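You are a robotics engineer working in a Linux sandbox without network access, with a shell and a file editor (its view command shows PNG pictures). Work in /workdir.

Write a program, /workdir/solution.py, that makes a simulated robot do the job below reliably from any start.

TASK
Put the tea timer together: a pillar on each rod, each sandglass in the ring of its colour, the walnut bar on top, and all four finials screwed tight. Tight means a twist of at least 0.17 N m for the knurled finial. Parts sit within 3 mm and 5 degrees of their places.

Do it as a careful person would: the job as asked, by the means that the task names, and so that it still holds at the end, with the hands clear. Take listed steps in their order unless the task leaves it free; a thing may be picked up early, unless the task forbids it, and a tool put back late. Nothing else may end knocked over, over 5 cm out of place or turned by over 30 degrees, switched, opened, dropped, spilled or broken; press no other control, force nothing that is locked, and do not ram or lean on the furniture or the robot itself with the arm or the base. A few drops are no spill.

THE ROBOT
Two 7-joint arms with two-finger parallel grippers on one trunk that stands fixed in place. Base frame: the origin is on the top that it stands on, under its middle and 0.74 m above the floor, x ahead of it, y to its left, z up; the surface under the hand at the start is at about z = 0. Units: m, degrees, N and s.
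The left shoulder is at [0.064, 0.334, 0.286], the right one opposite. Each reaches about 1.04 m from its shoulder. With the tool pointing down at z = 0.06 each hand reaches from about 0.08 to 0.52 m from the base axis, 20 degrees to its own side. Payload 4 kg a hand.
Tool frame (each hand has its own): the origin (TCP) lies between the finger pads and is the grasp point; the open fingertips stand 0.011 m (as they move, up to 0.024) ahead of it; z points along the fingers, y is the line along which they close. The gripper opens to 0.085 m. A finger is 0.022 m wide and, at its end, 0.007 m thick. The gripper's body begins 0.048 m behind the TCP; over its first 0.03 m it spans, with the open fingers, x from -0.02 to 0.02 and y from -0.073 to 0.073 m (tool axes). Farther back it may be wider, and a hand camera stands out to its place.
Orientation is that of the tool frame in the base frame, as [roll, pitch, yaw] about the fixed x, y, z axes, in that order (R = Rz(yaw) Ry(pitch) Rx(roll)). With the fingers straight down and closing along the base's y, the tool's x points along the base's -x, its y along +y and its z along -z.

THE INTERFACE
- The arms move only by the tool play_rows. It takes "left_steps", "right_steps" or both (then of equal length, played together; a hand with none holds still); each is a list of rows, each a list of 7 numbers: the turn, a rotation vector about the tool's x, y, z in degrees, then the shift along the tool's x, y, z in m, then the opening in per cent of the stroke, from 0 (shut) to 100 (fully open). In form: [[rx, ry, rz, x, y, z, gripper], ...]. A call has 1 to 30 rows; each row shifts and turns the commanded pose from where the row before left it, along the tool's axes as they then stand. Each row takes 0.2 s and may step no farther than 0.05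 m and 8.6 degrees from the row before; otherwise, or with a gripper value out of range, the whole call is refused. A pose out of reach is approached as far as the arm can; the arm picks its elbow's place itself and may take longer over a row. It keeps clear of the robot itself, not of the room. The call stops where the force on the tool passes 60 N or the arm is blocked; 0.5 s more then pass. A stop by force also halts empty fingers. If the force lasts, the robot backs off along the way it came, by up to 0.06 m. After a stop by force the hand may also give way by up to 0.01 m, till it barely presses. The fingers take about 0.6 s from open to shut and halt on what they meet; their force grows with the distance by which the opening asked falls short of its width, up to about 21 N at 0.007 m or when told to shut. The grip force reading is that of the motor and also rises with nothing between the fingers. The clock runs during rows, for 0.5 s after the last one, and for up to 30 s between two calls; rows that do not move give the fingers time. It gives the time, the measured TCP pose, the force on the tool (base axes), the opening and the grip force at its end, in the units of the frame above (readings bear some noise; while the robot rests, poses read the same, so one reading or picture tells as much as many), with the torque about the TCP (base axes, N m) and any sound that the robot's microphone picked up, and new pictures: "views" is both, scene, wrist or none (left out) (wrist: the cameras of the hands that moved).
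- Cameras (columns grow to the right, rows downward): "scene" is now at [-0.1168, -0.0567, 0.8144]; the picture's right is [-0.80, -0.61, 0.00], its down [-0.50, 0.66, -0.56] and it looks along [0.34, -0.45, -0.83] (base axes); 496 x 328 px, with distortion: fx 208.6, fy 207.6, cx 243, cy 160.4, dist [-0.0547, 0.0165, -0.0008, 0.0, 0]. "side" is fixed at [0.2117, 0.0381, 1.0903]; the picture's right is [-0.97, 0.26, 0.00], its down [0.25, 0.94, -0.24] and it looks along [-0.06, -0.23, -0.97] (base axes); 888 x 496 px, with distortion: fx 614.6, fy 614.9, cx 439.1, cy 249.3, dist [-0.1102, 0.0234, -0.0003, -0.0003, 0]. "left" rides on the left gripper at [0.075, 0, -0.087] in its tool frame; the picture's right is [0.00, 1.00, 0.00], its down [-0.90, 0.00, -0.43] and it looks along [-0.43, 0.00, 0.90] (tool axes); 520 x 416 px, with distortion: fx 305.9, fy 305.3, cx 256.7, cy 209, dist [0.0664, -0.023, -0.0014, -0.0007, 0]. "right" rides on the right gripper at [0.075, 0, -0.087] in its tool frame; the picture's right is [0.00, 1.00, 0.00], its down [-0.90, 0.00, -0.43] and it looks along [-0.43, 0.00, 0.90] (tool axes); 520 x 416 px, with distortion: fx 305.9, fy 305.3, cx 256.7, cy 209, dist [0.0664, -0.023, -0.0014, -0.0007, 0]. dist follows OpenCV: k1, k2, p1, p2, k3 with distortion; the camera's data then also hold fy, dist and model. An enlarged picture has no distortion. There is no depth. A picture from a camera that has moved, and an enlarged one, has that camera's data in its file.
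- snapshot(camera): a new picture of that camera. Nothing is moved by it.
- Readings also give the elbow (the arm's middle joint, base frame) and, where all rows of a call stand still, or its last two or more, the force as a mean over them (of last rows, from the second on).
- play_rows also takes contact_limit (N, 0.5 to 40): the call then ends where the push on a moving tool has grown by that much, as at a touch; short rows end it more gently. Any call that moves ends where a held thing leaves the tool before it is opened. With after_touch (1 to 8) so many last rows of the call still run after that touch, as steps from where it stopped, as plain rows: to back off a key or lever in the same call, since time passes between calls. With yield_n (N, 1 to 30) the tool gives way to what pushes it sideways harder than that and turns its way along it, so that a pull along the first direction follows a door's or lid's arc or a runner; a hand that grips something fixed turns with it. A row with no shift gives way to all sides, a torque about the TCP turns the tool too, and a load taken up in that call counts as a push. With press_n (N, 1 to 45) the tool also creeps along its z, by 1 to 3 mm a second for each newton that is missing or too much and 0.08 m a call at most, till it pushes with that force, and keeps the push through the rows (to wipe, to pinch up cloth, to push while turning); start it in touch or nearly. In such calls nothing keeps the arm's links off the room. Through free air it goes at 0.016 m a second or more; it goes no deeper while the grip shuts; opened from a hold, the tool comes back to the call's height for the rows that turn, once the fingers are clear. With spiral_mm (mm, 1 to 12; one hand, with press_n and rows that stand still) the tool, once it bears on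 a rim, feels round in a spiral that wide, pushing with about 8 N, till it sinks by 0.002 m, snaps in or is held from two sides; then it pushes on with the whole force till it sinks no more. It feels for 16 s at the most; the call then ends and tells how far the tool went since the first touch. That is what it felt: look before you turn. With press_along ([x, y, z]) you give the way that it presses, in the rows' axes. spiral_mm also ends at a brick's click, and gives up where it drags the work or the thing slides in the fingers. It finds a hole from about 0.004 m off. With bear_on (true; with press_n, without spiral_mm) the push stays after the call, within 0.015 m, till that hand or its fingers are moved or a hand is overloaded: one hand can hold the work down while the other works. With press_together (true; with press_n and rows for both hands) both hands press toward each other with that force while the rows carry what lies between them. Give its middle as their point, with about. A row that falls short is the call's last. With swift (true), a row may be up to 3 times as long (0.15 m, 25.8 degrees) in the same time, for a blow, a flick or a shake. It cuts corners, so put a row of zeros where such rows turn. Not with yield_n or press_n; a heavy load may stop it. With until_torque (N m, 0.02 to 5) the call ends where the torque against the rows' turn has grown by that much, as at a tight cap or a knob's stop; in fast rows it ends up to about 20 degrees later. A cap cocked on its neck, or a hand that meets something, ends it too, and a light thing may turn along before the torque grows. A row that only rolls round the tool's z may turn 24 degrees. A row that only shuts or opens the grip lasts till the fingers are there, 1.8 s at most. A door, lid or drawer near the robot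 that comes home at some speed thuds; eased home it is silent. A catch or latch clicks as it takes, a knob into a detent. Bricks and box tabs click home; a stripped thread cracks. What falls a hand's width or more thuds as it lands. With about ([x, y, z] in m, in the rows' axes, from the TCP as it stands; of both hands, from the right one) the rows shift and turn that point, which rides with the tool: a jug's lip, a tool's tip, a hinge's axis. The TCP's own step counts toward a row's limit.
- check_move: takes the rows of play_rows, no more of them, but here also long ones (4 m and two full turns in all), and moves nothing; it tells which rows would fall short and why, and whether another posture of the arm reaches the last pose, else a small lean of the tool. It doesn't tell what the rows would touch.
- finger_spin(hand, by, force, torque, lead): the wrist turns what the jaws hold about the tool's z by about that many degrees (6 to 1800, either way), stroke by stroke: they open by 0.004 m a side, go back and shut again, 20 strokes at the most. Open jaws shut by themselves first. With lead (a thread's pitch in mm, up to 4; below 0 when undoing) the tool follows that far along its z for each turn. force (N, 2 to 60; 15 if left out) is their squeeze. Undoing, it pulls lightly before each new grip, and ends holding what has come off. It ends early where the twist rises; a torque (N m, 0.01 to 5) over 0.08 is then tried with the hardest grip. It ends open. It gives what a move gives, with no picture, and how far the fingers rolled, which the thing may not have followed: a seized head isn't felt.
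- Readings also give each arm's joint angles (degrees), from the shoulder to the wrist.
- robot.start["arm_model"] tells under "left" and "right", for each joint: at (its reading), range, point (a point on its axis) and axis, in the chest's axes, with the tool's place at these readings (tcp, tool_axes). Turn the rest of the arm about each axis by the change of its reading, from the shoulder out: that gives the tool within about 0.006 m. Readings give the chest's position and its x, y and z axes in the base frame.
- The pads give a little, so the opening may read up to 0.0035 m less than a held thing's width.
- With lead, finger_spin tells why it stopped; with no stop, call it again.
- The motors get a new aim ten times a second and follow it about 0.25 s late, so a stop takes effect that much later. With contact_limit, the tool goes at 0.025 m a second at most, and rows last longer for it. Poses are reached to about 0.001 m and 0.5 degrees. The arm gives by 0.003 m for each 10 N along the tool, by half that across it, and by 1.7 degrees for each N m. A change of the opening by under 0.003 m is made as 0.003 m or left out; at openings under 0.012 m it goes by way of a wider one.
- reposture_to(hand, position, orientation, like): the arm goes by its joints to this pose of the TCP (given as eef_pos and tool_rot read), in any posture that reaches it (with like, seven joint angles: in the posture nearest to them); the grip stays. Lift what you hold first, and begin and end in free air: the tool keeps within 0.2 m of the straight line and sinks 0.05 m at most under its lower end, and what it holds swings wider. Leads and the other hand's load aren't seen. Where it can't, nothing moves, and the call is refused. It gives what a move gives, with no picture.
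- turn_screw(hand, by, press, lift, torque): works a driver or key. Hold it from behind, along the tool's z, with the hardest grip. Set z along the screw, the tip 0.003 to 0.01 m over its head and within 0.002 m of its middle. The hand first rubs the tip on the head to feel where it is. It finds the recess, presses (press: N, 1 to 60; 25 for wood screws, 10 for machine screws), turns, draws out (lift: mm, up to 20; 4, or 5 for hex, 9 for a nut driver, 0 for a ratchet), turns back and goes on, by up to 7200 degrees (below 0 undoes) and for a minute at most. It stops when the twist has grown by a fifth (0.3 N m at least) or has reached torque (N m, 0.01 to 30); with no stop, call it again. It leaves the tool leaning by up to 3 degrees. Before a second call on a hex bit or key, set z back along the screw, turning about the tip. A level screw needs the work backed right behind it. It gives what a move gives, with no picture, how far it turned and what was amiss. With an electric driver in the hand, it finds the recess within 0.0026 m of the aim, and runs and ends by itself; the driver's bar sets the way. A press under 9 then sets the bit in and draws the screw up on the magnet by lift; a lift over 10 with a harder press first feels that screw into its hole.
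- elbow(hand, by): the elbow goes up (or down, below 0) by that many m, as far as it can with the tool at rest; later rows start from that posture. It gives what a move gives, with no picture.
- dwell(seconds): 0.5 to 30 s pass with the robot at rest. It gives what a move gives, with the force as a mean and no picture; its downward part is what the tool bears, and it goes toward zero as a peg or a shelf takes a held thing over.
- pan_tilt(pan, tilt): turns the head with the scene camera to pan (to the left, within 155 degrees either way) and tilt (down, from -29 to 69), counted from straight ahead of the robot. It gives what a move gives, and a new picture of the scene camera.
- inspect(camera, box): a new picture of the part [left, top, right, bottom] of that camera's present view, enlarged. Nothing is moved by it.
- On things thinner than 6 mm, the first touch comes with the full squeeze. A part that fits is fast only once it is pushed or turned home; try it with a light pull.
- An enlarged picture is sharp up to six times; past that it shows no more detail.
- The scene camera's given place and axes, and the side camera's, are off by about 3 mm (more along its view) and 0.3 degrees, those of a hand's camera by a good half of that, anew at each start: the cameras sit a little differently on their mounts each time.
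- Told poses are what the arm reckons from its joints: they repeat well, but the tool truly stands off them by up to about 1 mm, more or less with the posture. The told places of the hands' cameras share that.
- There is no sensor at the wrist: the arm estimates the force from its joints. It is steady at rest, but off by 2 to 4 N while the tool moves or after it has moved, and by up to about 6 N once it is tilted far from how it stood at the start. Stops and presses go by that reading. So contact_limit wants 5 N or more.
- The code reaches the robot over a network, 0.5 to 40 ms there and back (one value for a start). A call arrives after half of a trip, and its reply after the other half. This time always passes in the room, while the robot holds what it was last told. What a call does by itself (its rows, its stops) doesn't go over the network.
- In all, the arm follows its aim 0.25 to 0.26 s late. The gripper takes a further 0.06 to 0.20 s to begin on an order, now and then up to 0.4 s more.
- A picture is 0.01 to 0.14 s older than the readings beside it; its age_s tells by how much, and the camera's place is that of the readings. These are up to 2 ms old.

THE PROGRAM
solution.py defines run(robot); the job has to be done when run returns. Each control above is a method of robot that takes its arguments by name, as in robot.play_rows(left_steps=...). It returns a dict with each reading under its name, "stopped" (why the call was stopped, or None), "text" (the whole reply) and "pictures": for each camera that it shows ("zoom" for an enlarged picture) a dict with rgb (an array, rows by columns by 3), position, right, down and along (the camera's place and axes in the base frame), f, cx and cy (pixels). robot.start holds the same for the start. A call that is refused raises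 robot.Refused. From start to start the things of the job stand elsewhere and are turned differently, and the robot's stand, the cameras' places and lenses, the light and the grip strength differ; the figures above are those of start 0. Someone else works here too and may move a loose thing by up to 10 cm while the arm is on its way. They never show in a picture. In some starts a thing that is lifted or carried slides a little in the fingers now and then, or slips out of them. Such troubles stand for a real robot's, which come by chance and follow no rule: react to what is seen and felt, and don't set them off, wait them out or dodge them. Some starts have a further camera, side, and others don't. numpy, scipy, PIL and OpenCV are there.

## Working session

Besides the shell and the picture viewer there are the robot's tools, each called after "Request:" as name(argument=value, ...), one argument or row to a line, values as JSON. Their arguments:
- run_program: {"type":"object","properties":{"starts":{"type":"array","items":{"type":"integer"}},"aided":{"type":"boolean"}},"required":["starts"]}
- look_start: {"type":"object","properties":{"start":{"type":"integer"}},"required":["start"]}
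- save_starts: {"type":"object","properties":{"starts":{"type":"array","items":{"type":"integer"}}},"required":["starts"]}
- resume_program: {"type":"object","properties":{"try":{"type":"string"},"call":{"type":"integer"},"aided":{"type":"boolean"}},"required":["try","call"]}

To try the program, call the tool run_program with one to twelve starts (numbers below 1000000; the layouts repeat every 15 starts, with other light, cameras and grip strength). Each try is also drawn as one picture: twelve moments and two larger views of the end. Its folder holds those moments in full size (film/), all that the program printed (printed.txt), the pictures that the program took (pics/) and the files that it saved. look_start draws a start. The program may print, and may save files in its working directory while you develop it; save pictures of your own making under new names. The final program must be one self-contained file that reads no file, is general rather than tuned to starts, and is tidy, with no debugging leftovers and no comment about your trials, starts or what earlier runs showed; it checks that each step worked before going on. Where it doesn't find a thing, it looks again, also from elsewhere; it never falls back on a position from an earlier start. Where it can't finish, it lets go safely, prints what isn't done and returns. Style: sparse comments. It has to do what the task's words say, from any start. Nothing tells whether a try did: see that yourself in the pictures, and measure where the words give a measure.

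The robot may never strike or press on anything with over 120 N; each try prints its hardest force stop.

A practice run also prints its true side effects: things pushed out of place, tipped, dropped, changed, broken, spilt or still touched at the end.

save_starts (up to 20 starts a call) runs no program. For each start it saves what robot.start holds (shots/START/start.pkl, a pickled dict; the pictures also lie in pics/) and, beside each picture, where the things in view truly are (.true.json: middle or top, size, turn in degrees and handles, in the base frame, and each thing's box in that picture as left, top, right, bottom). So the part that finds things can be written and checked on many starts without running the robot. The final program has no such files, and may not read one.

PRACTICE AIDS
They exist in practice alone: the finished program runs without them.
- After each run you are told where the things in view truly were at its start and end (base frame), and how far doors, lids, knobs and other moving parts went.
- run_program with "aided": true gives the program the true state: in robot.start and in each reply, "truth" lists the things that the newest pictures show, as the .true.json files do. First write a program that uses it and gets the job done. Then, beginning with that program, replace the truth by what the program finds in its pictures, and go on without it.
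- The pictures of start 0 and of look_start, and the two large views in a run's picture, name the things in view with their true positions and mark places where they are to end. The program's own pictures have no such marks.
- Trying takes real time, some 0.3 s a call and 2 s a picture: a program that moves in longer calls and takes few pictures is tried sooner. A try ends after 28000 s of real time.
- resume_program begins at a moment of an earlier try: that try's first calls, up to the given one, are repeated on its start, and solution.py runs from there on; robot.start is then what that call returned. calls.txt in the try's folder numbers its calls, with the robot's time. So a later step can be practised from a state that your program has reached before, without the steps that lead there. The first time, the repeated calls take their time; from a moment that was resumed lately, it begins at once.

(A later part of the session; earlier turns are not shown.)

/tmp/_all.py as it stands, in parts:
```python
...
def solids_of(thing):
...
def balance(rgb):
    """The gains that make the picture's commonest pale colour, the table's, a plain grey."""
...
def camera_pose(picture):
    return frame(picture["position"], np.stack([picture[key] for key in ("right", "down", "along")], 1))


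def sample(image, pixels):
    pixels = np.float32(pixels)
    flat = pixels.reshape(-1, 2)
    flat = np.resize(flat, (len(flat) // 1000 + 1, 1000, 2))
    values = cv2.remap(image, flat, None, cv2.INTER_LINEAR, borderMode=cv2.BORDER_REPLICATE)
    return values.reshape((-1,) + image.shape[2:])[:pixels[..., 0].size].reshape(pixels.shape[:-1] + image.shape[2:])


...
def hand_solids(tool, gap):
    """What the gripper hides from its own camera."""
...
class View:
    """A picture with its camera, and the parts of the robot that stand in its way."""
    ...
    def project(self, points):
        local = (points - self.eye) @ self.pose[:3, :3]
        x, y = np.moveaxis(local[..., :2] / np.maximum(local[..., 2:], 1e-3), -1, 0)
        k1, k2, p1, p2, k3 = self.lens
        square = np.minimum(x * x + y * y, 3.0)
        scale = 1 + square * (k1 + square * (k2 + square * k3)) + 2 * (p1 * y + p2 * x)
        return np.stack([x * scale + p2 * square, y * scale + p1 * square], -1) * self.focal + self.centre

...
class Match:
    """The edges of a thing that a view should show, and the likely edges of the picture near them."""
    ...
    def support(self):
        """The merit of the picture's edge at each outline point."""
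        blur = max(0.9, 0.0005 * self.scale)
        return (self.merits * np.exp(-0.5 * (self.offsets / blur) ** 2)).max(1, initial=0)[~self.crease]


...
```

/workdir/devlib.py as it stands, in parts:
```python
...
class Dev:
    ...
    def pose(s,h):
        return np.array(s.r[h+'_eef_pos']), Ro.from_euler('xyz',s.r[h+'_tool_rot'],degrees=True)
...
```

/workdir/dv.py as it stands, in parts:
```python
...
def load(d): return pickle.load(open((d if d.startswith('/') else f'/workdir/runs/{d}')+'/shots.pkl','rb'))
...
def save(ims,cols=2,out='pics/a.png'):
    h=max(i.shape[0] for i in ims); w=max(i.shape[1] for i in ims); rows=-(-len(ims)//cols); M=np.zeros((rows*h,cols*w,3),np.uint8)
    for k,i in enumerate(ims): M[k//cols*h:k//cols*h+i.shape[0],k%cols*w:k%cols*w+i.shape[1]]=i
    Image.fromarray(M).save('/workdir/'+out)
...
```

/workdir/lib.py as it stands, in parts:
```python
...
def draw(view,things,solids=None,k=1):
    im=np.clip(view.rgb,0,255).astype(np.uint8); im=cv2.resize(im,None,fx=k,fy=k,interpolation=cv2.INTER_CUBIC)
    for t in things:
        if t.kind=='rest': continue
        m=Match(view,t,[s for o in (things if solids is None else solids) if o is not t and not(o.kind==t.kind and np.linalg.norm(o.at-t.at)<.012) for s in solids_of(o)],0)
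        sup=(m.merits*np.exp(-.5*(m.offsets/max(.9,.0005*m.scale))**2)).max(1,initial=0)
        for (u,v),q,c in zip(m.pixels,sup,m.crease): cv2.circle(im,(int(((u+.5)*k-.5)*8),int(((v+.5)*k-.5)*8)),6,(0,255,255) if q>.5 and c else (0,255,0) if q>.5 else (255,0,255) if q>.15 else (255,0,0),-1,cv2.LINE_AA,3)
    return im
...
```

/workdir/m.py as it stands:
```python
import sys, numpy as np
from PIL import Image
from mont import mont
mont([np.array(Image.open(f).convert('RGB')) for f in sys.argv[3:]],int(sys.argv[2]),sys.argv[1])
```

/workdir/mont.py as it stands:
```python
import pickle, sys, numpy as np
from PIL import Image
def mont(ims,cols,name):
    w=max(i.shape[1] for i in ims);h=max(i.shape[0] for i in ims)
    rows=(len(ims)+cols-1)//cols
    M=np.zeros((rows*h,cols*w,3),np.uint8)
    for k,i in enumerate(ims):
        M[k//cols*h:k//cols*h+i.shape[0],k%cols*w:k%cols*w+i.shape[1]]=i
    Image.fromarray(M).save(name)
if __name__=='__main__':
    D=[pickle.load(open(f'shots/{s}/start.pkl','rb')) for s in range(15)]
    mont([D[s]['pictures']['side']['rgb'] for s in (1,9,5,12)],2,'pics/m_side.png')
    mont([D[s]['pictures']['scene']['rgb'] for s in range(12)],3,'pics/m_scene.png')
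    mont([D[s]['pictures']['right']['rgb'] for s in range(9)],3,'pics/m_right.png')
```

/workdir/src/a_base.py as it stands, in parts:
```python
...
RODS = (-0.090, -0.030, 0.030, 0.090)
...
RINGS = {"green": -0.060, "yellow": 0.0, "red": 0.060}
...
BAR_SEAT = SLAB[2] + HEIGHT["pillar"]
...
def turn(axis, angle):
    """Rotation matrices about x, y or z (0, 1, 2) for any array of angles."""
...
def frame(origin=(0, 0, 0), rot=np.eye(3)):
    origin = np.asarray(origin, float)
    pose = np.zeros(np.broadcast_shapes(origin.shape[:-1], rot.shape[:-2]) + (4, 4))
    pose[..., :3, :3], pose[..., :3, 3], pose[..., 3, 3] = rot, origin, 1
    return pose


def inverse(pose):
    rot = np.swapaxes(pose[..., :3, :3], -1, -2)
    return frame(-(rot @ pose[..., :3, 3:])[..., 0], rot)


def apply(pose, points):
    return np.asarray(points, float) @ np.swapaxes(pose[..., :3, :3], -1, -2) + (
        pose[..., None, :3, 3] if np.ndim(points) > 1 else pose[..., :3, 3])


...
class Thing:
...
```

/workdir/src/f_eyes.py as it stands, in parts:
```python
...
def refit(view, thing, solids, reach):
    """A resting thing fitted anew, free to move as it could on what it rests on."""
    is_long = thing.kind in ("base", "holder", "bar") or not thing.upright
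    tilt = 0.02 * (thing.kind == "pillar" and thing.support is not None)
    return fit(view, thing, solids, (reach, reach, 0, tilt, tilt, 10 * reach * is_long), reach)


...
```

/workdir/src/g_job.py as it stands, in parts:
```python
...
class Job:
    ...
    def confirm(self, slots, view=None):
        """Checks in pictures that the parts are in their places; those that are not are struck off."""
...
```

Request:
run_program(
  starts=[100,101,102,103,104,105,106,107,108,109,110,111],
)

```text
start 100: the program ran to its end; ended at 1149 s after 708 calls; force stops 0; side effects: none; picture: runs/030_start100/film.png
truly, at the start (base frame, m): brass pillar middle [0.107, -0.181, 0.055], turned -42.0 degrees; brass pillar middle [0.146, -0.138, 0.055], turned -42.0 degrees; brass pillar middle [0.186, -0.095, 0.055], turned -42.0 degrees; brass pillar middle [0.225, -0.052, 0.055], turned -42.0 degrees; green sandglass middle [0.114, -0.019, 0.048], turned -38.0 degrees; yellow sandglass middle [-0.084, -0.209, 0.048], turned -23.0 degrees; red sandglass middle [0.079, -0.077, 0.048], turned -33.0 degrees; walnut top bar middle [0.543, -0.436, 0.021], turned -37.0 degrees; knurled finial middle [0.259, -0.529, 0.013], turned -40.0 degrees; knurled finial middle [0.315, -0.459, 0.013], turned -59.0 degrees; knurled finial middle [0.4, -0.483, 0.013], turned -59.0 degrees; knurled finial middle [0.372, -0.445, 0.013], turned -18.0 degrees; bar rest middle [0.543, -0.436, 0.007], turned -37.0 degrees; marble timer base middle [0.251, -0.308, 0.067], turned -45.0 degrees
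truly, at the end (base frame, m): brass pillar middle [0.189, -0.243, 0.066], turned -72.0 degrees; brass pillar middle [0.274, -0.327, 0.066], turned -110.0 degrees; brass pillar middle [0.232, -0.285, 0.066], turned -35.0 degrees; brass pillar middle [0.316, -0.371, 0.066], turned -110.0 degrees; green sandglass middle [0.21, -0.265, 0.065], turned -68.0 degrees; yellow sandglass middle [0.253, -0.307, 0.065], turned 67.0 degrees; red sandglass middle [0.295, -0.35, 0.065], turned -169.0 degrees; walnut top bar middle [0.253, -0.307, 0.116], turned -45.0 degrees; knurled finial middle [0.189, -0.243, 0.135], turned 4.0 degrees; knurled finial middle [0.231, -0.286, 0.135], turned -80.0 degrees; knurled finial middle [0.273, -0.328, 0.135], turned -154.0 degrees; knurled finial middle [0.316, -0.37, 0.135], turned -11.0 degrees; marble timer base middle [0.252, -0.307, 0.067], turned -45.0 degrees; pillar holder middle [0.166, -0.116, 0.016], turned -42.0 degrees; copper pipe middle [-0.152, 0.025, 0.108], turned -45.0 degrees; bar rest middle [0.543, -0.436, 0.007], turned -37.0 degrees
The tea timer is put together.

start 101: the program ran to its end; ended at 1658 s after 873 calls; force stops 0; side effects: none; picture: runs/030_start101/film.png
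truly, at the start (base frame, m): brass pillar middle [0.079, 0.191, 0.055], turned -89.0 degrees; brass pillar middle [0.137, 0.192, 0.055], turned -89.0 degrees; brass pillar middle [0.195, 0.193, 0.055], turned -89.0 degrees; brass pillar middle [0.253, 0.194, 0.055], turned -89.0 degrees; green sandglass middle [0.314, 0.26, 0.048], turned -91.0 degrees; yellow sandglass middle [0.187, 0.328, 0.048], turned -73.0 degrees; red sandglass middle [0.242, 0.283, 0.048], turned -91.0 degrees; walnut top bar middle [0.276, -0.225, 0.021], turned -104.0 degrees; knurled finial middle [0.02, -0.116, 0.013], turned -61.0 degrees; knurled finial middle [0.048, -0.186, 0.013], turned -63.0 degrees; knurled finial middle [0.152, -0.165, 0.013], turned -114.0 degrees; knurled finial middle [0.17, -0.313, 0.013], turned -76.0 degrees; teak slat middle [0.335, 0.655, 0.021], turned -90.0 degrees; teak slat middle [0.26, 0.655, 0.021], turned -90.0 degrees; slat rest middle [0.26, 0.655, 0.007], turned -90.0 degrees; marble timer base middle [0.16, 0.005, 0.067], turned -90.0 degrees
truly, at the end (base frame, m): brass pillar middle [0.164, -0.085, 0.066], turned 23.0 degrees; brass pillar middle [0.163, 0.096, 0.066], turned 1.0 degrees; brass pillar middle [0.163, -0.025, 0.066], turned -74.0 degrees; brass pillar middle [0.163, 0.036, 0.066], turned -82.0 degrees; green sandglass middle [0.163, 0.065, 0.065], turned -76.0 degrees; yellow sandglass middle [0.163, 0.006, 0.065], turned 40.0 degrees; red sandglass middle [0.163, -0.055, 0.065], turned -83.0 degrees; walnut top bar middle [0.163, 0.005, 0.116], turned -90.0 degrees; knurled finial middle [0.163, -0.024, 0.135], turned -93.0 degrees; knurled finial middle [0.163, 0.036, 0.135], turned 33.0 degrees; knurled finial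 middle [0.163, -0.084, 0.135], turned -169.0 degrees; knurled finial middle [0.163, 0.096, 0.135], turned 125.0 degrees; marble timer base middle [0.163, 0.006, 0.067], turned -90.0 degrees; pillar holder middle [0.166, 0.193, 0.016], turned -89.0 degrees; bar rest middle [0.277, -0.226, 0.007], turned -104.0 degrees; copper pipe middle [0.11, 0.525, 0.108], turned -90.0 degrees
The tea timer is put together.

start 102: the program ran to its end; ended at 1134 s after 710 calls; force stops 0; side effects: none; picture: runs/030_start102/film.png
truly, at the start (base frame, m): brass pillar middle [0.109, -0.194, 0.055], turned -49.0 degrees; brass pillar middle [0.153, -0.156, 0.055], turned -49.0 degrees; brass pillar middle [0.197, -0.118, 0.055], turned -49.0 degrees; brass pillar middle [0.24, -0.08, 0.055], turned -49.0 degrees; green sandglass middle [0.126, 0.041, 0.048], turned -60.0 degrees; yellow sandglass middle [-0.036, -0.193, 0.048], turned -42.0 degrees; red sandglass middle [0.075, -0.103, 0.048], turned -74.0 degrees; walnut top bar middle [0.513, -0.474, 0.021], turned -27.0 degrees; knurled finial middle [0.306, -0.524, 0.013], turned -7.0 degrees; knurled finial middle [0.362, -0.54, 0.013], turned -57.0 degrees; knurled finial middle [0.33, -0.454, 0.013], turned -11.0 degrees; knurled finial middle [0.246, -0.533, 0.013], turned -33.0 degrees; bar rest middle [0.513, -0.474, 0.007], turned -27.0 degrees; pillar holder middle [0.175, -0.137, 0.016], turned -49.0 degrees
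truly, at the end (base frame, m): brass pillar middle [0.188, -0.244, 0.066], turned -94.0 degrees; brass pillar middle [0.23, -0.287, 0.066], turned -42.0 degrees; brass pillar middle [0.273, -0.33, 0.066], turned -110.0 degrees; brass pillar middle [0.314, -0.373, 0.066], turned -124.0 degrees; green sandglass middle [0.209, -0.266, 0.065], turned 29.0 degrees; yellow sandglass middle [0.252, -0.308, 0.065], turned 40.0 degrees; red sandglass middle [0.294, -0.351, 0.065], turned 158.0 degrees; walnut top bar middle [0.251, -0.309, 0.116], turned -45.0 degrees; knurled finial middle [0.315, -0.372, 0.135], turned 26.0 degrees; knurled finial middle [0.273, -0.33, 0.135], turned -71.0 degrees; knurled finial middle [0.23, -0.287, 0.135], turned 8.0 degrees; knurled finial middle [0.188, -0.244, 0.135], turned 19.0 degrees; marble timer base middle [0.251, -0.308, 0.067], turned -45.0 degrees; pillar holder middle [0.175, -0.137, 0.016], turned -49.0 degrees; bar rest middle [0.512, -0.474, 0.007], turned -27.0 degrees
The tea timer is put together.

start 103: the program ran to its end; ended at 1114 s after 701 calls; force stops 0; side effects: none; picture: runs/030_start103/film.png
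truly, at the start (base frame, m): brass pillar middle [0.049, 0.179, 0.055], turned -93.0 degrees; brass pillar middle [0.107, 0.176, 0.055], turned -93.0 degrees; brass pillar middle [0.165, 0.173, 0.055], turned -93.0 degrees; brass pillar middle [0.223, 0.171, 0.055], turned -93.0 degrees; green sandglass middle [0.221, 0.288, 0.048], turned -86.0 degrees; yellow sandglass middle [0.147, 0.255, 0.048], turned -53.0 degrees; red sandglass middle [0.209, 0.353, 0.048], turned -77.0 degrees; walnut top bar middle [0.192, -0.272, 0.021], turned -87.0 degrees; knurled finial middle [-0.013, -0.166, 0.013], turned -71.0 degrees; knurled finial middle [0.067, -0.24, 0.013], turned -113.0 degrees; knurled finial middle [-0.014, -0.101, 0.013], turned -97.0 degrees; knurled finial middle [0.115, -0.259, 0.013], turned -96.0 degrees; marble timer base middle [0.16, 0.005, 0.067], turned -90.0 degrees; teak slat middle [0.335, 0.655, 0.021], turned -90.0 degrees; pillar holder middle [0.136, 0.175, 0.016], turned -93.0 degrees; teak slat middle [0.26, 0.655, 0.021], turned -90.0 degrees
truly, at the end (base frame, m): brass pillar middle [0.158, 0.034, 0.066], turned 109.0 degrees; brass pillar middle [0.158, -0.086, 0.066], turned -86.0 degrees; brass pillar middle [0.159, 0.094, 0.066], turned -78.0 degrees; brass pillar middle [0.159, -0.026, 0.066], turned -78.0 degrees; green sandglass middle [0.159, 0.065, 0.065], turned -109.0 degrees; yellow sandglass middle [0.159, 0.004, 0.065], turned 66.0 degrees; red sandglass middle [0.158, -0.056, 0.065], turned -167.0 degrees; walnut top bar middle [0.158, 0.003, 0.116], turned -90.0 degrees; knurled finial middle [0.158, -0.086, 0.135], turned -21.0 degrees; knurled finial middle [0.158, 0.034, 0.135], turned 72.0 degrees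; knurled finial middle [0.159, 0.094, 0.135], turned -123.0 degrees; knurled finial middle [0.158, -0.026, 0.135], turned 140.0 degrees; marble timer base middle [0.158, 0.004, 0.067], turned -90.0 degrees; pillar holder middle [0.136, 0.175, 0.016], turned -93.0 degrees; bar rest middle [0.192, -0.272, 0.007], turned -87.0 degrees; copper pipe middle [0.11, 0.525, 0.108], turned -90.0 degrees
The tea timer is put together.

start 104: the program ran to its end; ended at 1273 s after 748 calls; force stops 0; side effects: none; picture: runs/030_start104/film.png
truly, at the start (base frame, m): brass pillar middle [0.126, -0.175, 0.055], turned -44.0 degrees; brass pillar middle [0.166, -0.134, 0.055], turned -44.0 degrees; brass pillar middle [0.207, -0.092, 0.055], turned -44.0 degrees; brass pillar middle [0.247, -0.05, 0.055], turned -44.0 degrees; green sandglass middle [0.111, 0.031, 0.048], turned -67.0 degrees; yellow sandglass middle [0.022, -0.197, 0.048], turned -39.0 degrees; red sandglass middle [0.128, -0.035, 0.048], turned -79.0 degrees; walnut top bar middle [0.491, -0.452, 0.021], turned -17.0 degrees; knurled finial middle [0.261, -0.515, 0.013], turned -72.0 degrees; knurled finial middle [0.313, -0.614, 0.013], turned -50.0 degrees; knurled finial middle [0.332, -0.499, 0.013], turned -67.0 degrees; knurled finial middle [0.4, -0.579, 0.013], turned -65.0 degrees; bar rest middle [0.491, -0.452, 0.007], turned -17.0 degrees; marble timer base middle [0.251, -0.308, 0.067], turned -45.0 degrees
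truly, at the end (base frame, m): brass pillar middle [0.23, -0.285, 0.066], turned -111.0 degrees; brass pillar middle [0.272, -0.329, 0.066], turned -105.0 degrees; brass pillar middle [0.314, -0.371, 0.066], turned -113.0 degrees; brass pillar middle [0.189, -0.243, 0.066], turned 142.0 degrees; green sandglass middle [0.21, -0.265, 0.065], turned -98.0 degrees; yellow sandglass middle [0.252, -0.307, 0.065], turned -16.0 degrees; red sandglass middle [0.293, -0.35, 0.065], turned -155.0 degrees; walnut top bar middle [0.251, -0.307, 0.116], turned -46.0 degrees; knurled finial middle [0.188, -0.243, 0.135], turned 7.0 degrees; knurled finial middle [0.272, -0.329, 0.135], turned -34.0 degrees; knurled finial middle [0.23, -0.286, 0.135], turned -81.0 degrees; knurled finial middle [0.314, -0.372, 0.135], turned -48.0 degrees; marble timer base middle [0.251, -0.307, 0.067], turned -46.0 degrees; pillar holder middle [0.186, -0.113, 0.016], turned -44.0 degrees; bar rest middle [0.491, -0.452, 0.007], turned -17.0 degrees; copper pipe middle [-0.152, 0.025, 0.108], turned -45.0 degrees
The tea timer is put together.

start 105: the program ran to its end; ended at 895 s after 878 calls; force stops 0; side effects: none; picture: runs/030_start105/film.png
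truly, at the start (base frame, m): brass pillar middle [0.069, -0.222, 0.055], turned -41.0 degrees; brass pillar middle [0.108, -0.178, 0.055], turned -41.0 degrees; brass pillar middle [0.146, -0.135, 0.055], turned -41.0 degrees; brass pillar middle [0.184, -0.091, 0.055], turned -41.0 degrees; green sandglass middle [0.135, -0.03, 0.048], turned -67.0 degrees; yellow sandglass middle [-0.08, -0.229, 0.048], turned -60.0 degrees; red sandglass middle [0.03, -0.125, 0.048], turned -44.0 degrees; walnut top bar middle [0.482, -0.443, 0.021], turned -53.0 degrees; knurled finial middle [0.33, -0.534, 0.013], turned -64.0 degrees; knurled finial middle [0.437, -0.581, 0.013], turned -29.0 degrees; knurled finial middle [0.266, -0.465, 0.013], turned -46.0 degrees; knurled finial middle [0.306, -0.594, 0.013], turned -58.0 degrees; bar rest middle [0.482, -0.443, 0.007], turned -53.0 degrees; marble timer base middle [0.251, -0.308, 0.067], turned -45.0 degrees
truly, at the end (base frame, m): brass pillar middle [0.272, -0.33, 0.067], turned 169.0 degrees; brass pillar middle [0.231, -0.287, 0.067], turned -139.0 degrees; brass pillar middle [0.314, -0.371, 0.066], turned -120.0 degrees; brass pillar middle [0.188, -0.244, 0.067], turned 32.0 degrees; green sandglass middle [0.21, -0.265, 0.065], turned -37.0 degrees; yellow sandglass middle [0.252, -0.307, 0.065], turned 22.0 degrees; red sandglass middle [0.294, -0.35, 0.065], turned -149.0 degrees; walnut top bar middle [0.252, -0.307, 0.116], turned -45.0 degrees; knurled finial middle [0.23, -0.286, 0.135], turned -39.0 degrees; knurled finial middle [0.315, -0.372, 0.135], turned -25.0 degrees; knurled finial middle [0.266, -0.465, 0.013], turned -46.0 degrees; knurled finial middle [0.272, -0.329, 0.141], turned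 -13.0 degrees; marble timer base middle [0.251, -0.308, 0.067], turned -45.0 degrees; pillar holder middle [0.127, -0.156, 0.016], turned -41.0 degrees; bar rest middle [0.482, -0.443, 0.007], turned -53.0 degrees
Stopped: the base is not where it was
Not done: finial, finial

start 106: the program ran to its end; ended at 1205 s after 714 calls; force stops 0; side effects: none; picture: runs/030_start106/film.png
truly, at the start (base frame, m): brass pillar middle [0.087, 0.185, 0.055], turned -90.0 degrees; brass pillar middle [0.145, 0.185, 0.055], turned -90.0 degrees; brass pillar middle [0.203, 0.185, 0.055], turned -90.0 degrees; brass pillar middle [0.261, 0.185, 0.055], turned -90.0 degrees; green sandglass middle [0.141, 0.377, 0.048], turned -95.0 degrees; yellow sandglass middle [0.014, 0.196, 0.048], turned -106.0 degrees; red sandglass middle [0.219, 0.341, 0.048], turned -82.0 degrees; walnut top bar middle [0.313, -0.286, 0.021], turned -92.0 degrees; knurled finial middle [-0.023, -0.102, 0.013], turned -72.0 degrees; knurled finial middle [0.01, -0.25, 0.013], turned -108.0 degrees; knurled finial middle [0.169, -0.198, 0.013], turned -84.0 degrees; knurled finial middle [0.246, -0.142, 0.013], turned -127.0 degrees; pillar holder middle [0.174, 0.185, 0.016], turned -90.0 degrees; teak slat middle [0.335, 0.655, 0.021], turned -90.0 degrees; marble timer base middle [0.16, 0.005, 0.067], turned -90.0 degrees; copper pipe middle [0.11, 0.525, 0.108], turned -90.0 degrees
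truly, at the end (base frame, m): brass pillar middle [0.161, -0.085, 0.066], turned 30.0 degrees; brass pillar middle [0.16, 0.095, 0.066], turned -75.0 degrees; brass pillar middle [0.161, 0.035, 0.066], turned -89.0 degrees; brass pillar middle [0.161, -0.025, 0.066], turned -75.0 degrees; green sandglass middle [0.161, 0.064, 0.065], turned 160.0 degrees; yellow sandglass middle [0.161, 0.005, 0.065], turned 104.0 degrees; red sandglass middle [0.161, -0.055, 0.065], turned 61.0 degrees; walnut top bar middle [0.162, 0.005, 0.116], turned -90.0 degrees; knurled finial middle [0.161, 0.035, 0.135], turned -107.0 degrees; knurled finial middle [0.161, 0.095, 0.135], turned 62.0 degrees; knurled finial middle [0.162, -0.085, 0.135], turned -141.0 degrees; knurled finial middle [0.161, -0.025, 0.135], turned -178.0 degrees; pillar holder middle [0.174, 0.185, 0.016], turned -90.0 degrees; marble timer base middle [0.161, 0.005, 0.067], turned -90.0 degrees; copper pipe middle [0.11, 0.525, 0.108], turned -90.0 degrees
The tea timer is put together.

start 107: the program ran to its end; ended at 1176 s after 722 calls; force stops 0; side effects: none; picture: runs/030_start107/film.png
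truly, at the start (base frame, m): brass pillar middle [0.078, -0.186, 0.055], turned -42.0 degrees; brass pillar middle [0.117, -0.143, 0.055], turned -42.0 degrees; brass pillar middle [0.156, -0.1, 0.055], turned -42.0 degrees; brass pillar middle [0.194, -0.057, 0.055], turned -42.0 degrees; green sandglass middle [0.129, 0.037, 0.048], turned -17.0 degrees; yellow sandglass middle [-0.009, -0.278, 0.048], turned -16.0 degrees; red sandglass middle [0.067, -0.062, 0.048], turned -56.0 degrees; walnut top bar middle [0.48, -0.426, 0.021], turned -62.0 degrees; knurled finial middle [0.297, -0.477, 0.013], turned -77.0 degrees; knurled finial middle [0.458, -0.562, 0.013], turned -45.0 degrees; knurled finial middle [0.331, -0.539, 0.013], turned -20.0 degrees; knurled finial middle [0.262, -0.518, 0.013], turned -46.0 degrees; bar rest middle [0.48, -0.426, 0.007], turned -62.0 degrees; pillar holder middle [0.136, -0.122, 0.016], turned -42.0 degrees; marble timer base middle [0.251, -0.308, 0.067], turned -45.0 degrees
truly, at the end (base frame, m): brass pillar middle [0.273, -0.33, 0.066], turned -73.0 degrees; brass pillar middle [0.23, -0.286, 0.066], turned -43.0 degrees; brass pillar middle [0.189, -0.244, 0.066], turned 25.0 degrees; brass pillar middle [0.314, -0.373, 0.066], turned -125.0 degrees; green sandglass middle [0.21, -0.266, 0.065], turned -18.0 degrees; yellow sandglass middle [0.251, -0.308, 0.065], turned 140.0 degrees; red sandglass middle [0.293, -0.351, 0.065], turned 168.0 degrees; walnut top bar middle [0.252, -0.308, 0.116], turned -46.0 degrees; knurled finial middle [0.231, -0.287, 0.135], turned -111.0 degrees; knurled finial middle [0.315, -0.372, 0.135], turned -44.0 degrees; knurled finial middle [0.273, -0.329, 0.135], turned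 -34.0 degrees; knurled finial middle [0.189, -0.244, 0.135], turned -8.0 degrees; marble timer base middle [0.252, -0.308, 0.067], turned -46.0 degrees; pillar holder middle [0.136, -0.122, 0.016], turned -42.0 degrees; bar rest middle [0.48, -0.426, 0.007], turned -62.0 degrees; copper pipe middle [-0.152, 0.025, 0.108], turned -45.0 degrees
The tea timer is put together.

start 108: the program ran to its end; ended at 1261 s after 712 calls; force stops 0; side effects: none; picture: runs/030_start108/film.png
truly, at the start (base frame, m): brass pillar middle [0.064, -0.192, 0.055], turned -50.0 degrees; brass pillar middle [0.109, -0.155, 0.055], turned -50.0 degrees; brass pillar middle [0.153, -0.118, 0.055], turned -50.0 degrees; brass pillar middle [0.198, -0.081, 0.055], turned -50.0 degrees; green sandglass middle [0.172, 0.019, 0.048], turned -40.0 degrees; yellow sandglass middle [0.002, -0.155, 0.048], turned -61.0 degrees; red sandglass middle [0.066, -0.094, 0.048], turned -24.0 degrees; walnut top bar middle [0.514, -0.344, 0.021], turned -81.0 degrees; knurled finial middle [0.225, -0.519, 0.013], turned -56.0 degrees; knurled finial middle [0.316, -0.63, 0.013], turned -78.0 degrees; knurled finial middle [0.312, -0.464, 0.013], turned -44.0 degrees; knurled finial middle [0.396, -0.529, 0.013], turned -37.0 degrees; pillar holder middle [0.131, -0.136, 0.016], turned -50.0 degrees; marble timer base middle [0.251, -0.308, 0.067], turned -45.0 degrees; bar rest middle [0.514, -0.344, 0.007], turned -81.0 degrees
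truly, at the end (base frame, m): brass pillar middle [0.188, -0.244, 0.066], turned -126.0 degrees; brass pillar middle [0.231, -0.286, 0.066], turned -102.0 degrees; brass pillar middle [0.273, -0.328, 0.066], turned -117.0 degrees; brass pillar middle [0.316, -0.371, 0.066], turned -110.0 degrees; green sandglass middle [0.209, -0.265, 0.065], turned -11.0 degrees; yellow sandglass middle [0.251, -0.307, 0.065], turned -16.0 degrees; red sandglass middle [0.293, -0.35, 0.065], turned -143.0 degrees; walnut top bar middle [0.251, -0.307, 0.116], turned -45.0 degrees; knurled finial middle [0.188, -0.244, 0.135], turned 22.0 degrees; knurled finial middle [0.273, -0.329, 0.135], turned -55.0 degrees; knurled finial middle [0.315, -0.371, 0.135], turned -12.0 degrees; knurled finial middle [0.23, -0.286, 0.135], turned -51.0 degrees; marble timer base middle [0.251, -0.307, 0.067], turned -45.0 degrees; pillar holder middle [0.131, -0.136, 0.016], turned -50.0 degrees; bar rest middle [0.515, -0.344, 0.007], turned -81.0 degrees
The tea timer is put together.

start 109: the program ran to its end; ended at 1170 s after 710 calls; force stops 0; side effects: none; picture: runs/030_start109/film.png
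truly, at the start (base frame, m): brass pillar middle [0.078, -0.148, 0.055], turned -46.0 degrees; brass pillar middle [0.119, -0.107, 0.055], turned -46.0 degrees; brass pillar middle [0.161, -0.067, 0.055], turned -46.0 degrees; brass pillar middle [0.202, -0.026, 0.055], turned -46.0 degrees; green sandglass middle [0.099, 0.002, 0.048], turned -61.0 degrees; yellow sandglass middle [-0.022, -0.198, 0.048], turned -59.0 degrees; red sandglass middle [0.05, -0.221, 0.048], turned -17.0 degrees; walnut top bar middle [0.468, -0.348, 0.021], turned -62.0 degrees; knurled finial middle [0.221, -0.54, 0.013], turned -38.0 degrees; knurled finial middle [0.47, -0.547, 0.013], turned -54.0 degrees; knurled finial middle [0.363, -0.465, 0.013], turned -34.0 degrees; knurled finial middle [0.322, -0.556, 0.013], turned -70.0 degrees; bar rest middle [0.468, -0.348, 0.007], turned -62.0 degrees; marble timer base middle [0.251, -0.308, 0.067], turned -45.0 degrees
truly, at the end (base frame, m): brass pillar middle [0.189, -0.244, 0.067], turned 89.0 degrees; brass pillar middle [0.272, -0.329, 0.066], turned -121.0 degrees; brass pillar middle [0.23, -0.287, 0.066], turned -46.0 degrees; brass pillar middle [0.314, -0.372, 0.066], turned -106.0 degrees; green sandglass middle [0.209, -0.266, 0.065], turned -92.0 degrees; yellow sandglass middle [0.251, -0.309, 0.065], turned 0.0 degrees; red sandglass middle [0.294, -0.351, 0.065], turned -159.0 degrees; walnut top bar middle [0.251, -0.309, 0.116], turned -45.0 degrees; knurled finial middle [0.188, -0.244, 0.135], turned 21.0 degrees; knurled finial middle [0.315, -0.372, 0.135], turned -45.0 degrees; knurled finial middle [0.23, -0.287, 0.135], turned -15.0 degrees; knurled finial middle [0.272, -0.33, 0.135], turned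 -113.0 degrees; marble timer base middle [0.251, -0.308, 0.067], turned -45.0 degrees; pillar holder middle [0.14, -0.087, 0.016], turned -46.0 degrees; bar rest middle [0.468, -0.348, 0.007], turned -62.0 degrees; copper pipe middle [-0.152, 0.025, 0.108], turned -45.0 degrees
The tea timer is put together.

start 110: the program ran to its end; ended at 1213 s after 741 calls; force stops 0; side effects: none; picture: runs/030_start110/film.png
truly, at the start (base frame, m): brass pillar middle [0.136, -0.147, 0.055], turned -48.0 degrees; brass pillar middle [0.179, -0.108, 0.055], turned -48.0 degrees; brass pillar middle [0.222, -0.069, 0.055], turned -48.0 degrees; brass pillar middle [0.265, -0.03, 0.055], turned -48.0 degrees; green sandglass middle [0.043, -0.142, 0.048], turned -55.0 degrees; yellow sandglass middle [0.084, -0.219, 0.048], turned -61.0 degrees; red sandglass middle [0.093, -0.071, 0.048], turned -17.0 degrees; walnut top bar middle [0.524, -0.337, 0.021], turned -62.0 degrees; knurled finial middle [0.325, -0.543, 0.013], turned -53.0 degrees; knurled finial middle [0.396, -0.578, 0.013], turned -16.0 degrees; knurled finial middle [0.347, -0.468, 0.013], turned -9.0 degrees; knurled finial middle [0.441, -0.456, 0.013], turned -29.0 degrees; pillar holder middle [0.2, -0.088, 0.016], turned -48.0 degrees; bar rest middle [0.524, -0.337, 0.007], turned -62.0 degrees; marble timer base middle [0.251, -0.308, 0.067], turned -45.0 degrees
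truly, at the end (base frame, m): brass pillar middle [0.188, -0.244, 0.066], turned 34.0 degrees; brass pillar middle [0.273, -0.328, 0.066], turned -108.0 degrees; brass pillar middle [0.231, -0.286, 0.066], turned -48.0 degrees; brass pillar middle [0.315, -0.372, 0.066], turned -116.0 degrees; green sandglass middle [0.209, -0.265, 0.065], turned 34.0 degrees; yellow sandglass middle [0.252, -0.307, 0.065], turned 14.0 degrees; red sandglass middle [0.294, -0.349, 0.065], turned -145.0 degrees; walnut top bar middle [0.253, -0.307, 0.116], turned -45.0 degrees; knurled finial middle [0.231, -0.286, 0.135], turned -24.0 degrees; knurled finial middle [0.315, -0.371, 0.135], turned 4.0 degrees; knurled finial middle [0.189, -0.243, 0.135], turned 14.0 degrees; knurled finial middle [0.273, -0.329, 0.135], turned -159.0 degrees; marble timer base middle [0.252, -0.307, 0.067], turned -45.0 degrees; pillar holder middle [0.2, -0.088, 0.016], turned -48.0 degrees; bar rest middle [0.524, -0.337, 0.007], turned -62.0 degrees; copper pipe middle [-0.152, 0.025, 0.108], turned -45.0 degrees
The tea timer is put together.

start 111: the program ran to its end; ended at 1388 s after 802 calls; force stops 0; side effects: none; picture: runs/030_start111/film.png
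truly, at the start (base frame, m): brass pillar middle [0.083, -0.186, 0.055], turned -41.0 degrees; brass pillar middle [0.121, -0.143, 0.055], turned -41.0 degrees; brass pillar middle [0.16, -0.099, 0.055], turned -41.0 degrees; brass pillar middle [0.198, -0.056, 0.055], turned -41.0 degrees; green sandglass middle [0.101, -0.027, 0.048], turned -38.0 degrees; yellow sandglass middle [-0.094, -0.178, 0.048], turned -79.0 degrees; red sandglass middle [0.033, -0.084, 0.048], turned -18.0 degrees; walnut top bar middle [0.525, -0.371, 0.021], turned -55.0 degrees; knurled finial middle [0.281, -0.563, 0.013], turned -80.0 degrees; knurled finial middle [0.245, -0.524, 0.013], turned -54.0 degrees; knurled finial middle [0.275, -0.467, 0.013], turned -76.0 degrees; knurled finial middle [0.406, -0.435, 0.013], turned -77.0 degrees; bar rest middle [0.525, -0.371, 0.007], turned -55.0 degrees; marble timer base middle [0.251, -0.308, 0.067], turned -45.0 degrees; pillar holder middle [0.141, -0.121, 0.016], turned -41.0 degrees
truly, at the end (base frame, m): brass pillar middle [0.273, -0.33, 0.066], turned 40.0 degrees; brass pillar middle [0.23, -0.287, 0.066], turned -35.0 degrees; brass pillar middle [0.188, -0.244, 0.066], turned 36.0 degrees; brass pillar middle [0.314, -0.373, 0.066], turned -118.0 degrees; green sandglass middle [0.209, -0.266, 0.065], turned -68.0 degrees; yellow sandglass middle [0.251, -0.309, 0.065], turned 23.0 degrees; red sandglass middle [0.293, -0.352, 0.065], turned -176.0 degrees; walnut top bar middle [0.251, -0.309, 0.116], turned -46.0 degrees; knurled finial middle [0.272, -0.33, 0.135], turned -71.0 degrees; knurled finial middle [0.23, -0.287, 0.135], turned -23.0 degrees; knurled finial middle [0.188, -0.244, 0.135], turned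 -46.0 degrees; knurled finial middle [0.314, -0.373, 0.135], turned -128.0 degrees; marble timer base middle [0.251, -0.308, 0.067], turned -46.0 degrees; pillar holder middle [0.141, -0.121, 0.016], turned -41.0 degrees; bar rest middle [0.526, -0.37, 0.007], turned -55.0 degrees; copper pipe middle [-0.152, 0.025, 0.108], turned -45.0 degrees
The tea timer is put together.
```

```bash
cd /workdir && cp -r src src_030 && cp solution.py solution_030.py; ls runs/030_start105 runs/030_start105/film; ls runs/030_start105/pics | wc -l; grep -n "" runs/030_start105/calls.txt | awk '{print $1,$2,$3,$4,$5,$6}' | sed -n '535,600p' | cut -c1-90
```

```text
runs/030_start105:
calls.txt
film
film.png
pics
printed.txt
solution.py

runs/030_start105/film:
00_0s.png
01_68s.png
02_120s.png
03_199s.png
04_317s.png
05_497s.png
06_807s.png
07_846s.png
08_858s.png
09_871s.png
10_883s.png
11_895s.png
824
535:535 819.5 s play_rows  
536:536 819.5 s snapshot  
537:537 819.6 s inspect  
538:538 820.7 s play_rows  
539:539 822.0 s play_rows  
540:540 823.1 s play_rows  
541:541 823.1 s inspect  
542:542 824.5 s play_rows  
543:543 824.5 s snapshot  
544:544 824.7 s inspect  
545:545 825.8 s play_rows  
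546:546 826.5 s play_rows  
547:547 828.0 s play_rows  
548:548 828.0 s inspect  
549:549 829.2 s play_rows  
550:550 830.5 s play_rows  
551:551 830.6 s snapshot  
552:552 831.4 s play_rows  
553:553 836.1 s reposture_to  
554:554 836.1 s check_move  
555:555 836.1 s snapshot  
556:556 836.5 s snapshot  
557:557 836.8 s snapshot  
558:558 836.9 s inspect  
559:559 836.9 s inspect  
560:560 836.9 s inspect  
561:561 836.9 s inspect  
562:562 836.9 s inspect  
563:563 837.0 s inspect  
564:564 837.0 s inspect  
565:565 837.0 s inspect  
566:566 837.0 s inspect  
567:567 837.4 s snapshot  
568:568 837.7 s snapshot  
569:569 838.6 s play_rows  
570:570 839.3 s reposture_to  
571:571 839.3 s check_move  
572:572 839.3 s snapshot  
573:573 839.7 s snapshot  
574:574 840.0 s snapshot  
575:575 840.1 s inspect  
576:576 840.1 s inspect  
577:577 840.1 s inspect  
578:578 840.1 s inspect  
579:579 840.2 s inspect  
580:580 840.2 s inspect  
581:581 840.2 s inspect  
582:582 840.2 s inspect  
583:583 840.3 s inspect  
584:584 840.5 s snapshot  
585:585 840.9 s snapshot  
586:586 841.8 s play_rows  
587:587 842.5 s reposture_to  
588:588 842.5 s check_move  
589:589 842.5 s snapshot  
590:590 843.0 s snapshot  
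591:591 843.3 s snapshot  
592:592 843.3 s inspect  
593:593 843.3 s inspect  
594:594 843.3 s inspect  
595:595 843.4 s inspect  
596:596 843.4 s inspect  
597:597 843.4 s inspect  
598:598 843.4 s inspect  
599:599 843.4 s inspect  
600:600 843.5 s inspect  
```

```bash
cd /workdir && ls runs/030_start105/pics/*.png | sed 's/.*\///' | sort -n | sed -n '135,165p' | tr '\n' ' '; ls runs/030_start105/pics/*.json | head -1 | xargs cat | head -c 700
```

```text
571_right.png 576_zoom.png 580_right.png 581_zoom.png 583_right.png 584_zoom.png 588_zoom.png 590_right.png 591_zoom.png 595_zoom.png 598_right.png 602_right.png 603_side.png 604_scene.png 605_zoom.png 606_zoom.png 607_zoom.png 608_zoom.png 609_zoom.png 610_zoom.png 611_zoom.png 612_zoom.png 613_zoom.png 614_left.png 615_right.png 619_right.png 620_side.png 621_scene.png 622_zoom.png 623_zoom.png 624_zoom.png {"position": [0.4681, -0.0247, 0.3775], "right": [-0.0001, 1.0, 0.0003], "down": [0.9028, -0.0, 0.43], "along": [0.43, 0.0003, -0.9028], "f": 305.9, "cx": 256.7, "cy": 209.0, "fy": 305.3, "dist": [0.0664, -0.023, -0.0014, -0.0007, 0], "model": "radial", "age_s": 0.039}
```

```bash
cd /workdir && P=runs/030_start105/pics; python3 m.py pics/a.png 3 $P/598_right.png $P/602_right.png $P/615_right.png
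```

```text
(no output)
```

View /workdir/pics/a.png

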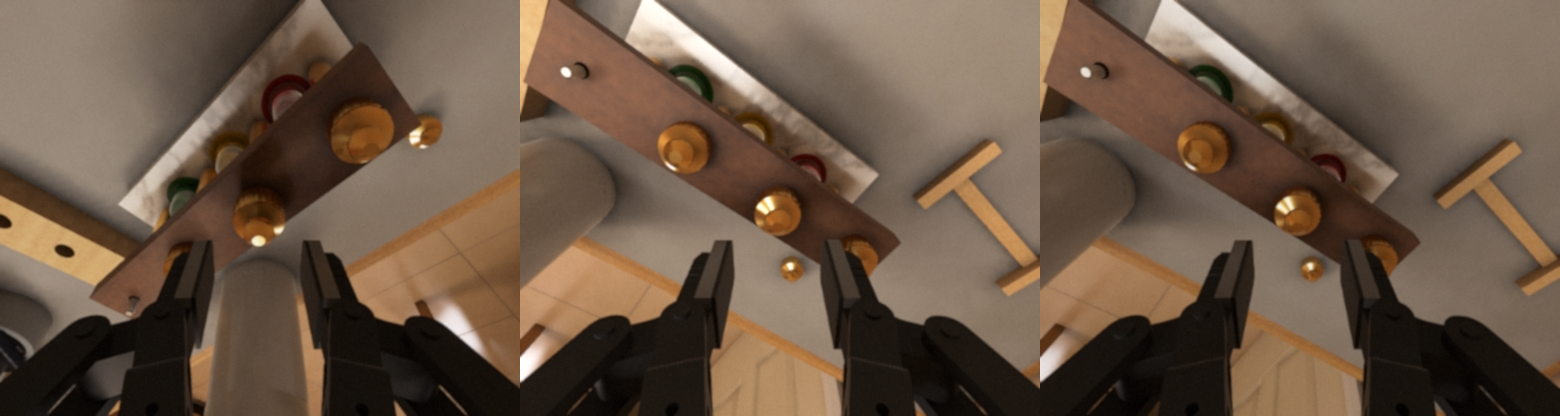

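```bash
cd /workdir && cat > t46.py <<'E'
from dv import *
def P(f):
    p={k:np.array(v) if isinstance(v,list) else v for k,v in json.load(open(f[:-3]+'json')).items()}; p['rgb']=np.array(Image.open(f).convert('RGB')); return p
def files(run,cam): return sorted(glob.glob(f'runs/{run}/pics/*_{cam}.png'),key=lambda f:int(f.split('/')[-1].split('_')[0]))
MOUNT=frame((.075,0,-.087),np.array([[0,1,0],[-.9028,0,-.43],[-.43,0,.9028]]).T)
def HV(f,gain,gap=.037):
    p=P(f); return View(p,np.zeros((0,4)),hand_solids(camera_pose(p)@inverse(MOUNT),gap),gain)
if __name__=='__main__':
    F=files('030_start105','right'); k=[i for i,f in enumerate(F) if '/602_' in f][0]
    G=np.array([balance(P(f)['rgb']) for f in F[:k+1]]); gain=np.median(G,0); print(gain,G.std(0),G[-1])
    ims=[]
    for f in F[k-1:k+1]:
        v=HV(f,gain); b=Thing('base',frame((.251,-.308,0),turn(2,-np.pi/4)),'walnut')
        others=[Thing('pillar',b.pose@frame((x,0,.024))) for x in RODS]+[Thing('glass',b.pose@frame((x,0,.018)),c) for c,x in RINGS.items()]+[Thing('bar',b.pose@frame((0,0,BAR_SEAT)))]+[Thing('finial',b.pose@frame((x,0,.123))) for x in RODS[1:]]
        sol=[s for t in others for s in solids_of(t)]
        t=refit(v,b,sol,.003); m=Match(v,t,sol,0); s=m.support(); h=m.hues[~m.crease]
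        print(t.at,t.score,t.seen,{x:((h==x).sum(),s[h==x].mean().round(2)) for x in set(h)}); ims.append(draw(v,[t],others))
        for p in [(-.06,0,.123),(0,0,.123),(.06,0,.123)]:
            r,g,bl=np.log(sample(cv2.blur(v.rgb,(7,7)),v.project(apply(t.pose,[p])))[0]+4); print(round(np.degrees(np.arctan2(g-bl,r-g))),round(float(np.hypot(r-g,g-bl)),2))
        v.slack=20; print('slack',refit(v,b,sol,.003).score)
    save(ims)
E
python3 t46.py
```

```text
[0.913  1.0413 1.203 ] [0.0682 0.0832 0.0993] [0.9117 1.0471 1.208 ]
[ 0.2518 -0.3076 -0.    ] 0.48510446439732935 0.3338048090523338 {np.str_('green'): (np.int64(29), np.float64(0.35)), np.str_('yellow'): (np.int64(31), np.float64(0.44)), np.str_('red'): (np.int64(37), np.float64(0.54)), np.str_('any'): (np.int64(65), np.float64(0.4)), np.str_('walnut'): (np.int64(74), np.float64(0.64))}
32 0.26
28 0.24
28 0.28
slack 0.5557230516478467
[ 0.2521 -0.308  -0.    ] 0.46275500919720375 0.35302197802197804 {np.str_('green'): (np.int64(31), np.float64(0.49)), np.str_('yellow'): (np.int64(32), np.float64(0.39)), np.str_('red'): (np.int64(30), np.float64(0.3)), np.str_('any'): (np.int64(78), np.float64(0.36)), np.str_('walnut'): (np.int64(86), np.float64(0.66))}
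27 0.24
26 0.3
33 0.37
slack 0.5257548381773173
```

View /workdir/pics/a.png

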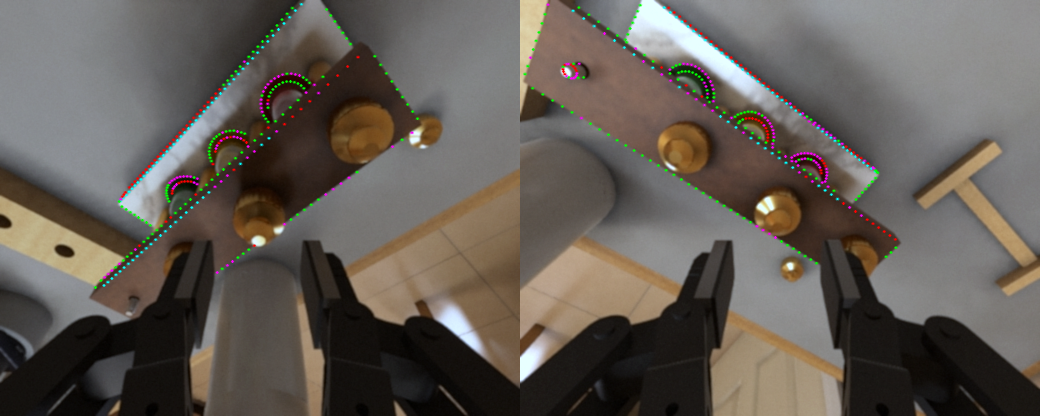

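```bash
cd /workdir && cat > t47.py <<'E'
import glob,re,sys,numpy as np,collections
D=collections.defaultdict(list)
for f in glob.glob(f'runs/{sys.argv[1]}_*/log.txt'):
    bar=False; ctx=[]
    for l in open(f):
        if 'confirm((slot(bar' in l: bar=True
        m=re.match(r'( *)> (\w+)',l)
        if m: ctx=ctx[:len(m[1])//2]+[m[2]]
        m=re.match(r'( *)track (.*) (True|False) sc (\S+)/(\S+)',l)
        if m:
            c=ctx[:len(m[1])//2]; k=m[2].split()[-1]+('+bar' if bar and m[2]=='base' else '')
            D[k,c[-1] if c else ''].append((float(m[4]),float(m[5]),m[3]=='True'))
        m=re.match(r' *gauge (.*) (True|False) sc (\S+)/(\S+)',l)
        if m and int(f[5:8])>28: D[m[1].split()[-1],'gauge'].append((float(m[3]),float(m[4]),m[2]=='True'))
for k,a in sorted(D.items()):
    a=np.array(a)
    if len(a)>8: print(k,len(a),'fail',int((a[:,2]==0).sum()),'score',np.percentile(a[:,0],[0,1,5,50]).round(2),'seen',np.percentile(a[:,1],[0,5]).round(2))
E
python3 t47.py '02[36789]'
```

```text
('bar', 'calibrate') 16 fail 0 score [0.18 0.26 0.57 0.84] seen [0.63 0.64]
('bar', 'gauge') 12 fail 0 score [0.72 0.72 0.73 0.82] seen [0.4  0.42]
('bar', 'search') 51 fail 0 score [0.16 0.16 0.38 0.79] seen [0.57 0.7 ]
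('bar', 'take') 105 fail 0 score [0.48 0.58 0.67 0.82] seen [0.65 0.73]
('base', 'calibrate') 198 fail 10 score [0.22 0.3  0.33 0.78] seen [0.9  0.92]
('base', 'confirm') 297 fail 3 score [0.58 0.64 0.71 0.82] seen [0.05 0.2 ]
('base', 'insert') 239 fail 0 score [0.59 0.66 0.71 0.83] seen [0.1  0.22]
('base', 'rummage') 13 fail 0 score [0.34 0.35 0.37 0.85] seen [0.61 0.63]
('base', 'search') 39 fail 0 score [0.37 0.38 0.72 0.83] seen [0.6  0.64]
('base', 'sight_base') 265 fail 0 score [0.61 0.63 0.69 0.82] seen [0.07 0.2 ]
('base', 'take') 30 fail 0 score [0.72 0.72 0.73 0.83] seen [0.6  0.61]
('base+bar', 'confirm') 169 fail 6 score [0.44 0.49 0.54 0.74] seen [0.04 0.08]
('base+bar', 'insert') 155 fail 2 score [0.42 0.47 0.53 0.72] seen [0.06 0.09]
('base+bar', 'screw') 79 fail 0 score [0.43 0.44 0.47 0.71] seen [0.18 0.28]
('base+bar', 'sight_base') 129 fail 0 score [0.44 0.48 0.53 0.73] seen [0.07 0.11]
('finial', 'calibrate') 355 fail 0 score [0.17 0.19 0.24 0.68] seen [0.48 0.7 ]
('finial', 'gauge') 59 fail 0 score [0.6  0.63 0.66 0.76] seen [0.72 0.74]
('finial', 'rummage') 67 fail 0 score [0.16 0.18 0.2  0.68] seen [0.61 0.71]
('finial', 'search') 204 fail 0 score [0.18 0.22 0.27 0.74] seen [0.57 0.87]
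('finial', 'take') 706 fail 16 score [0.   0.16 0.31 0.7 ] seen [0. 1.]
('holder', 'calibrate') 9 fail 0 score [0.73 0.73 0.73 0.82] seen [0.53 0.55]
('holder', 'rummage') 11 fail 0 score [0.59 0.61 0.67 0.79] seen [0.6 0.6]
('holder', 'search') 56 fail 0 score [0.23 0.25 0.46 0.84] seen [0.6  0.66]
('holder', 'take') 163 fail 0 score [0.44 0.52 0.68 0.87] seen [0.55 0.61]
('pillar', 'calibrate') 82 fail 0 score [0.16 0.16 0.18 0.7 ] seen [0.48 0.63]
('pillar', 'gauge') 48 fail 0 score [0.44 0.44 0.46 0.57] seen [0.57 0.58]
('pillar', 'rummage') 24 fail 0 score [0.3  0.3  0.35 0.75] seen [0.63 0.68]
('pillar', 'search') 47 fail 0 score [0.12 0.15 0.25 0.61] seen [0.73 0.73]
('pillar', 'take') 624 fail 0 score [0.08 0.15 0.44 0.69] seen [0.41 0.73]
('sandglass', 'calibrate') 12 fail 0 score [0.18 0.22 0.39 0.7 ] seen [0.61 0.63]
('sandglass', 'gauge') 36 fail 0 score [0.62 0.62 0.64 0.78] seen [0.31 0.35]
('sandglass', 'rummage') 29 fail 0 score [0.28 0.37 0.63 0.78] seen [0.62 0.69]
('sandglass', 'search') 90 fail 0 score [0.15 0.17 0.47 0.8 ] seen [0.61 0.86]
('sandglass', 'take') 583 fail 0 score [0.1  0.41 0.58 0.79] seen [0.3  0.65]
```

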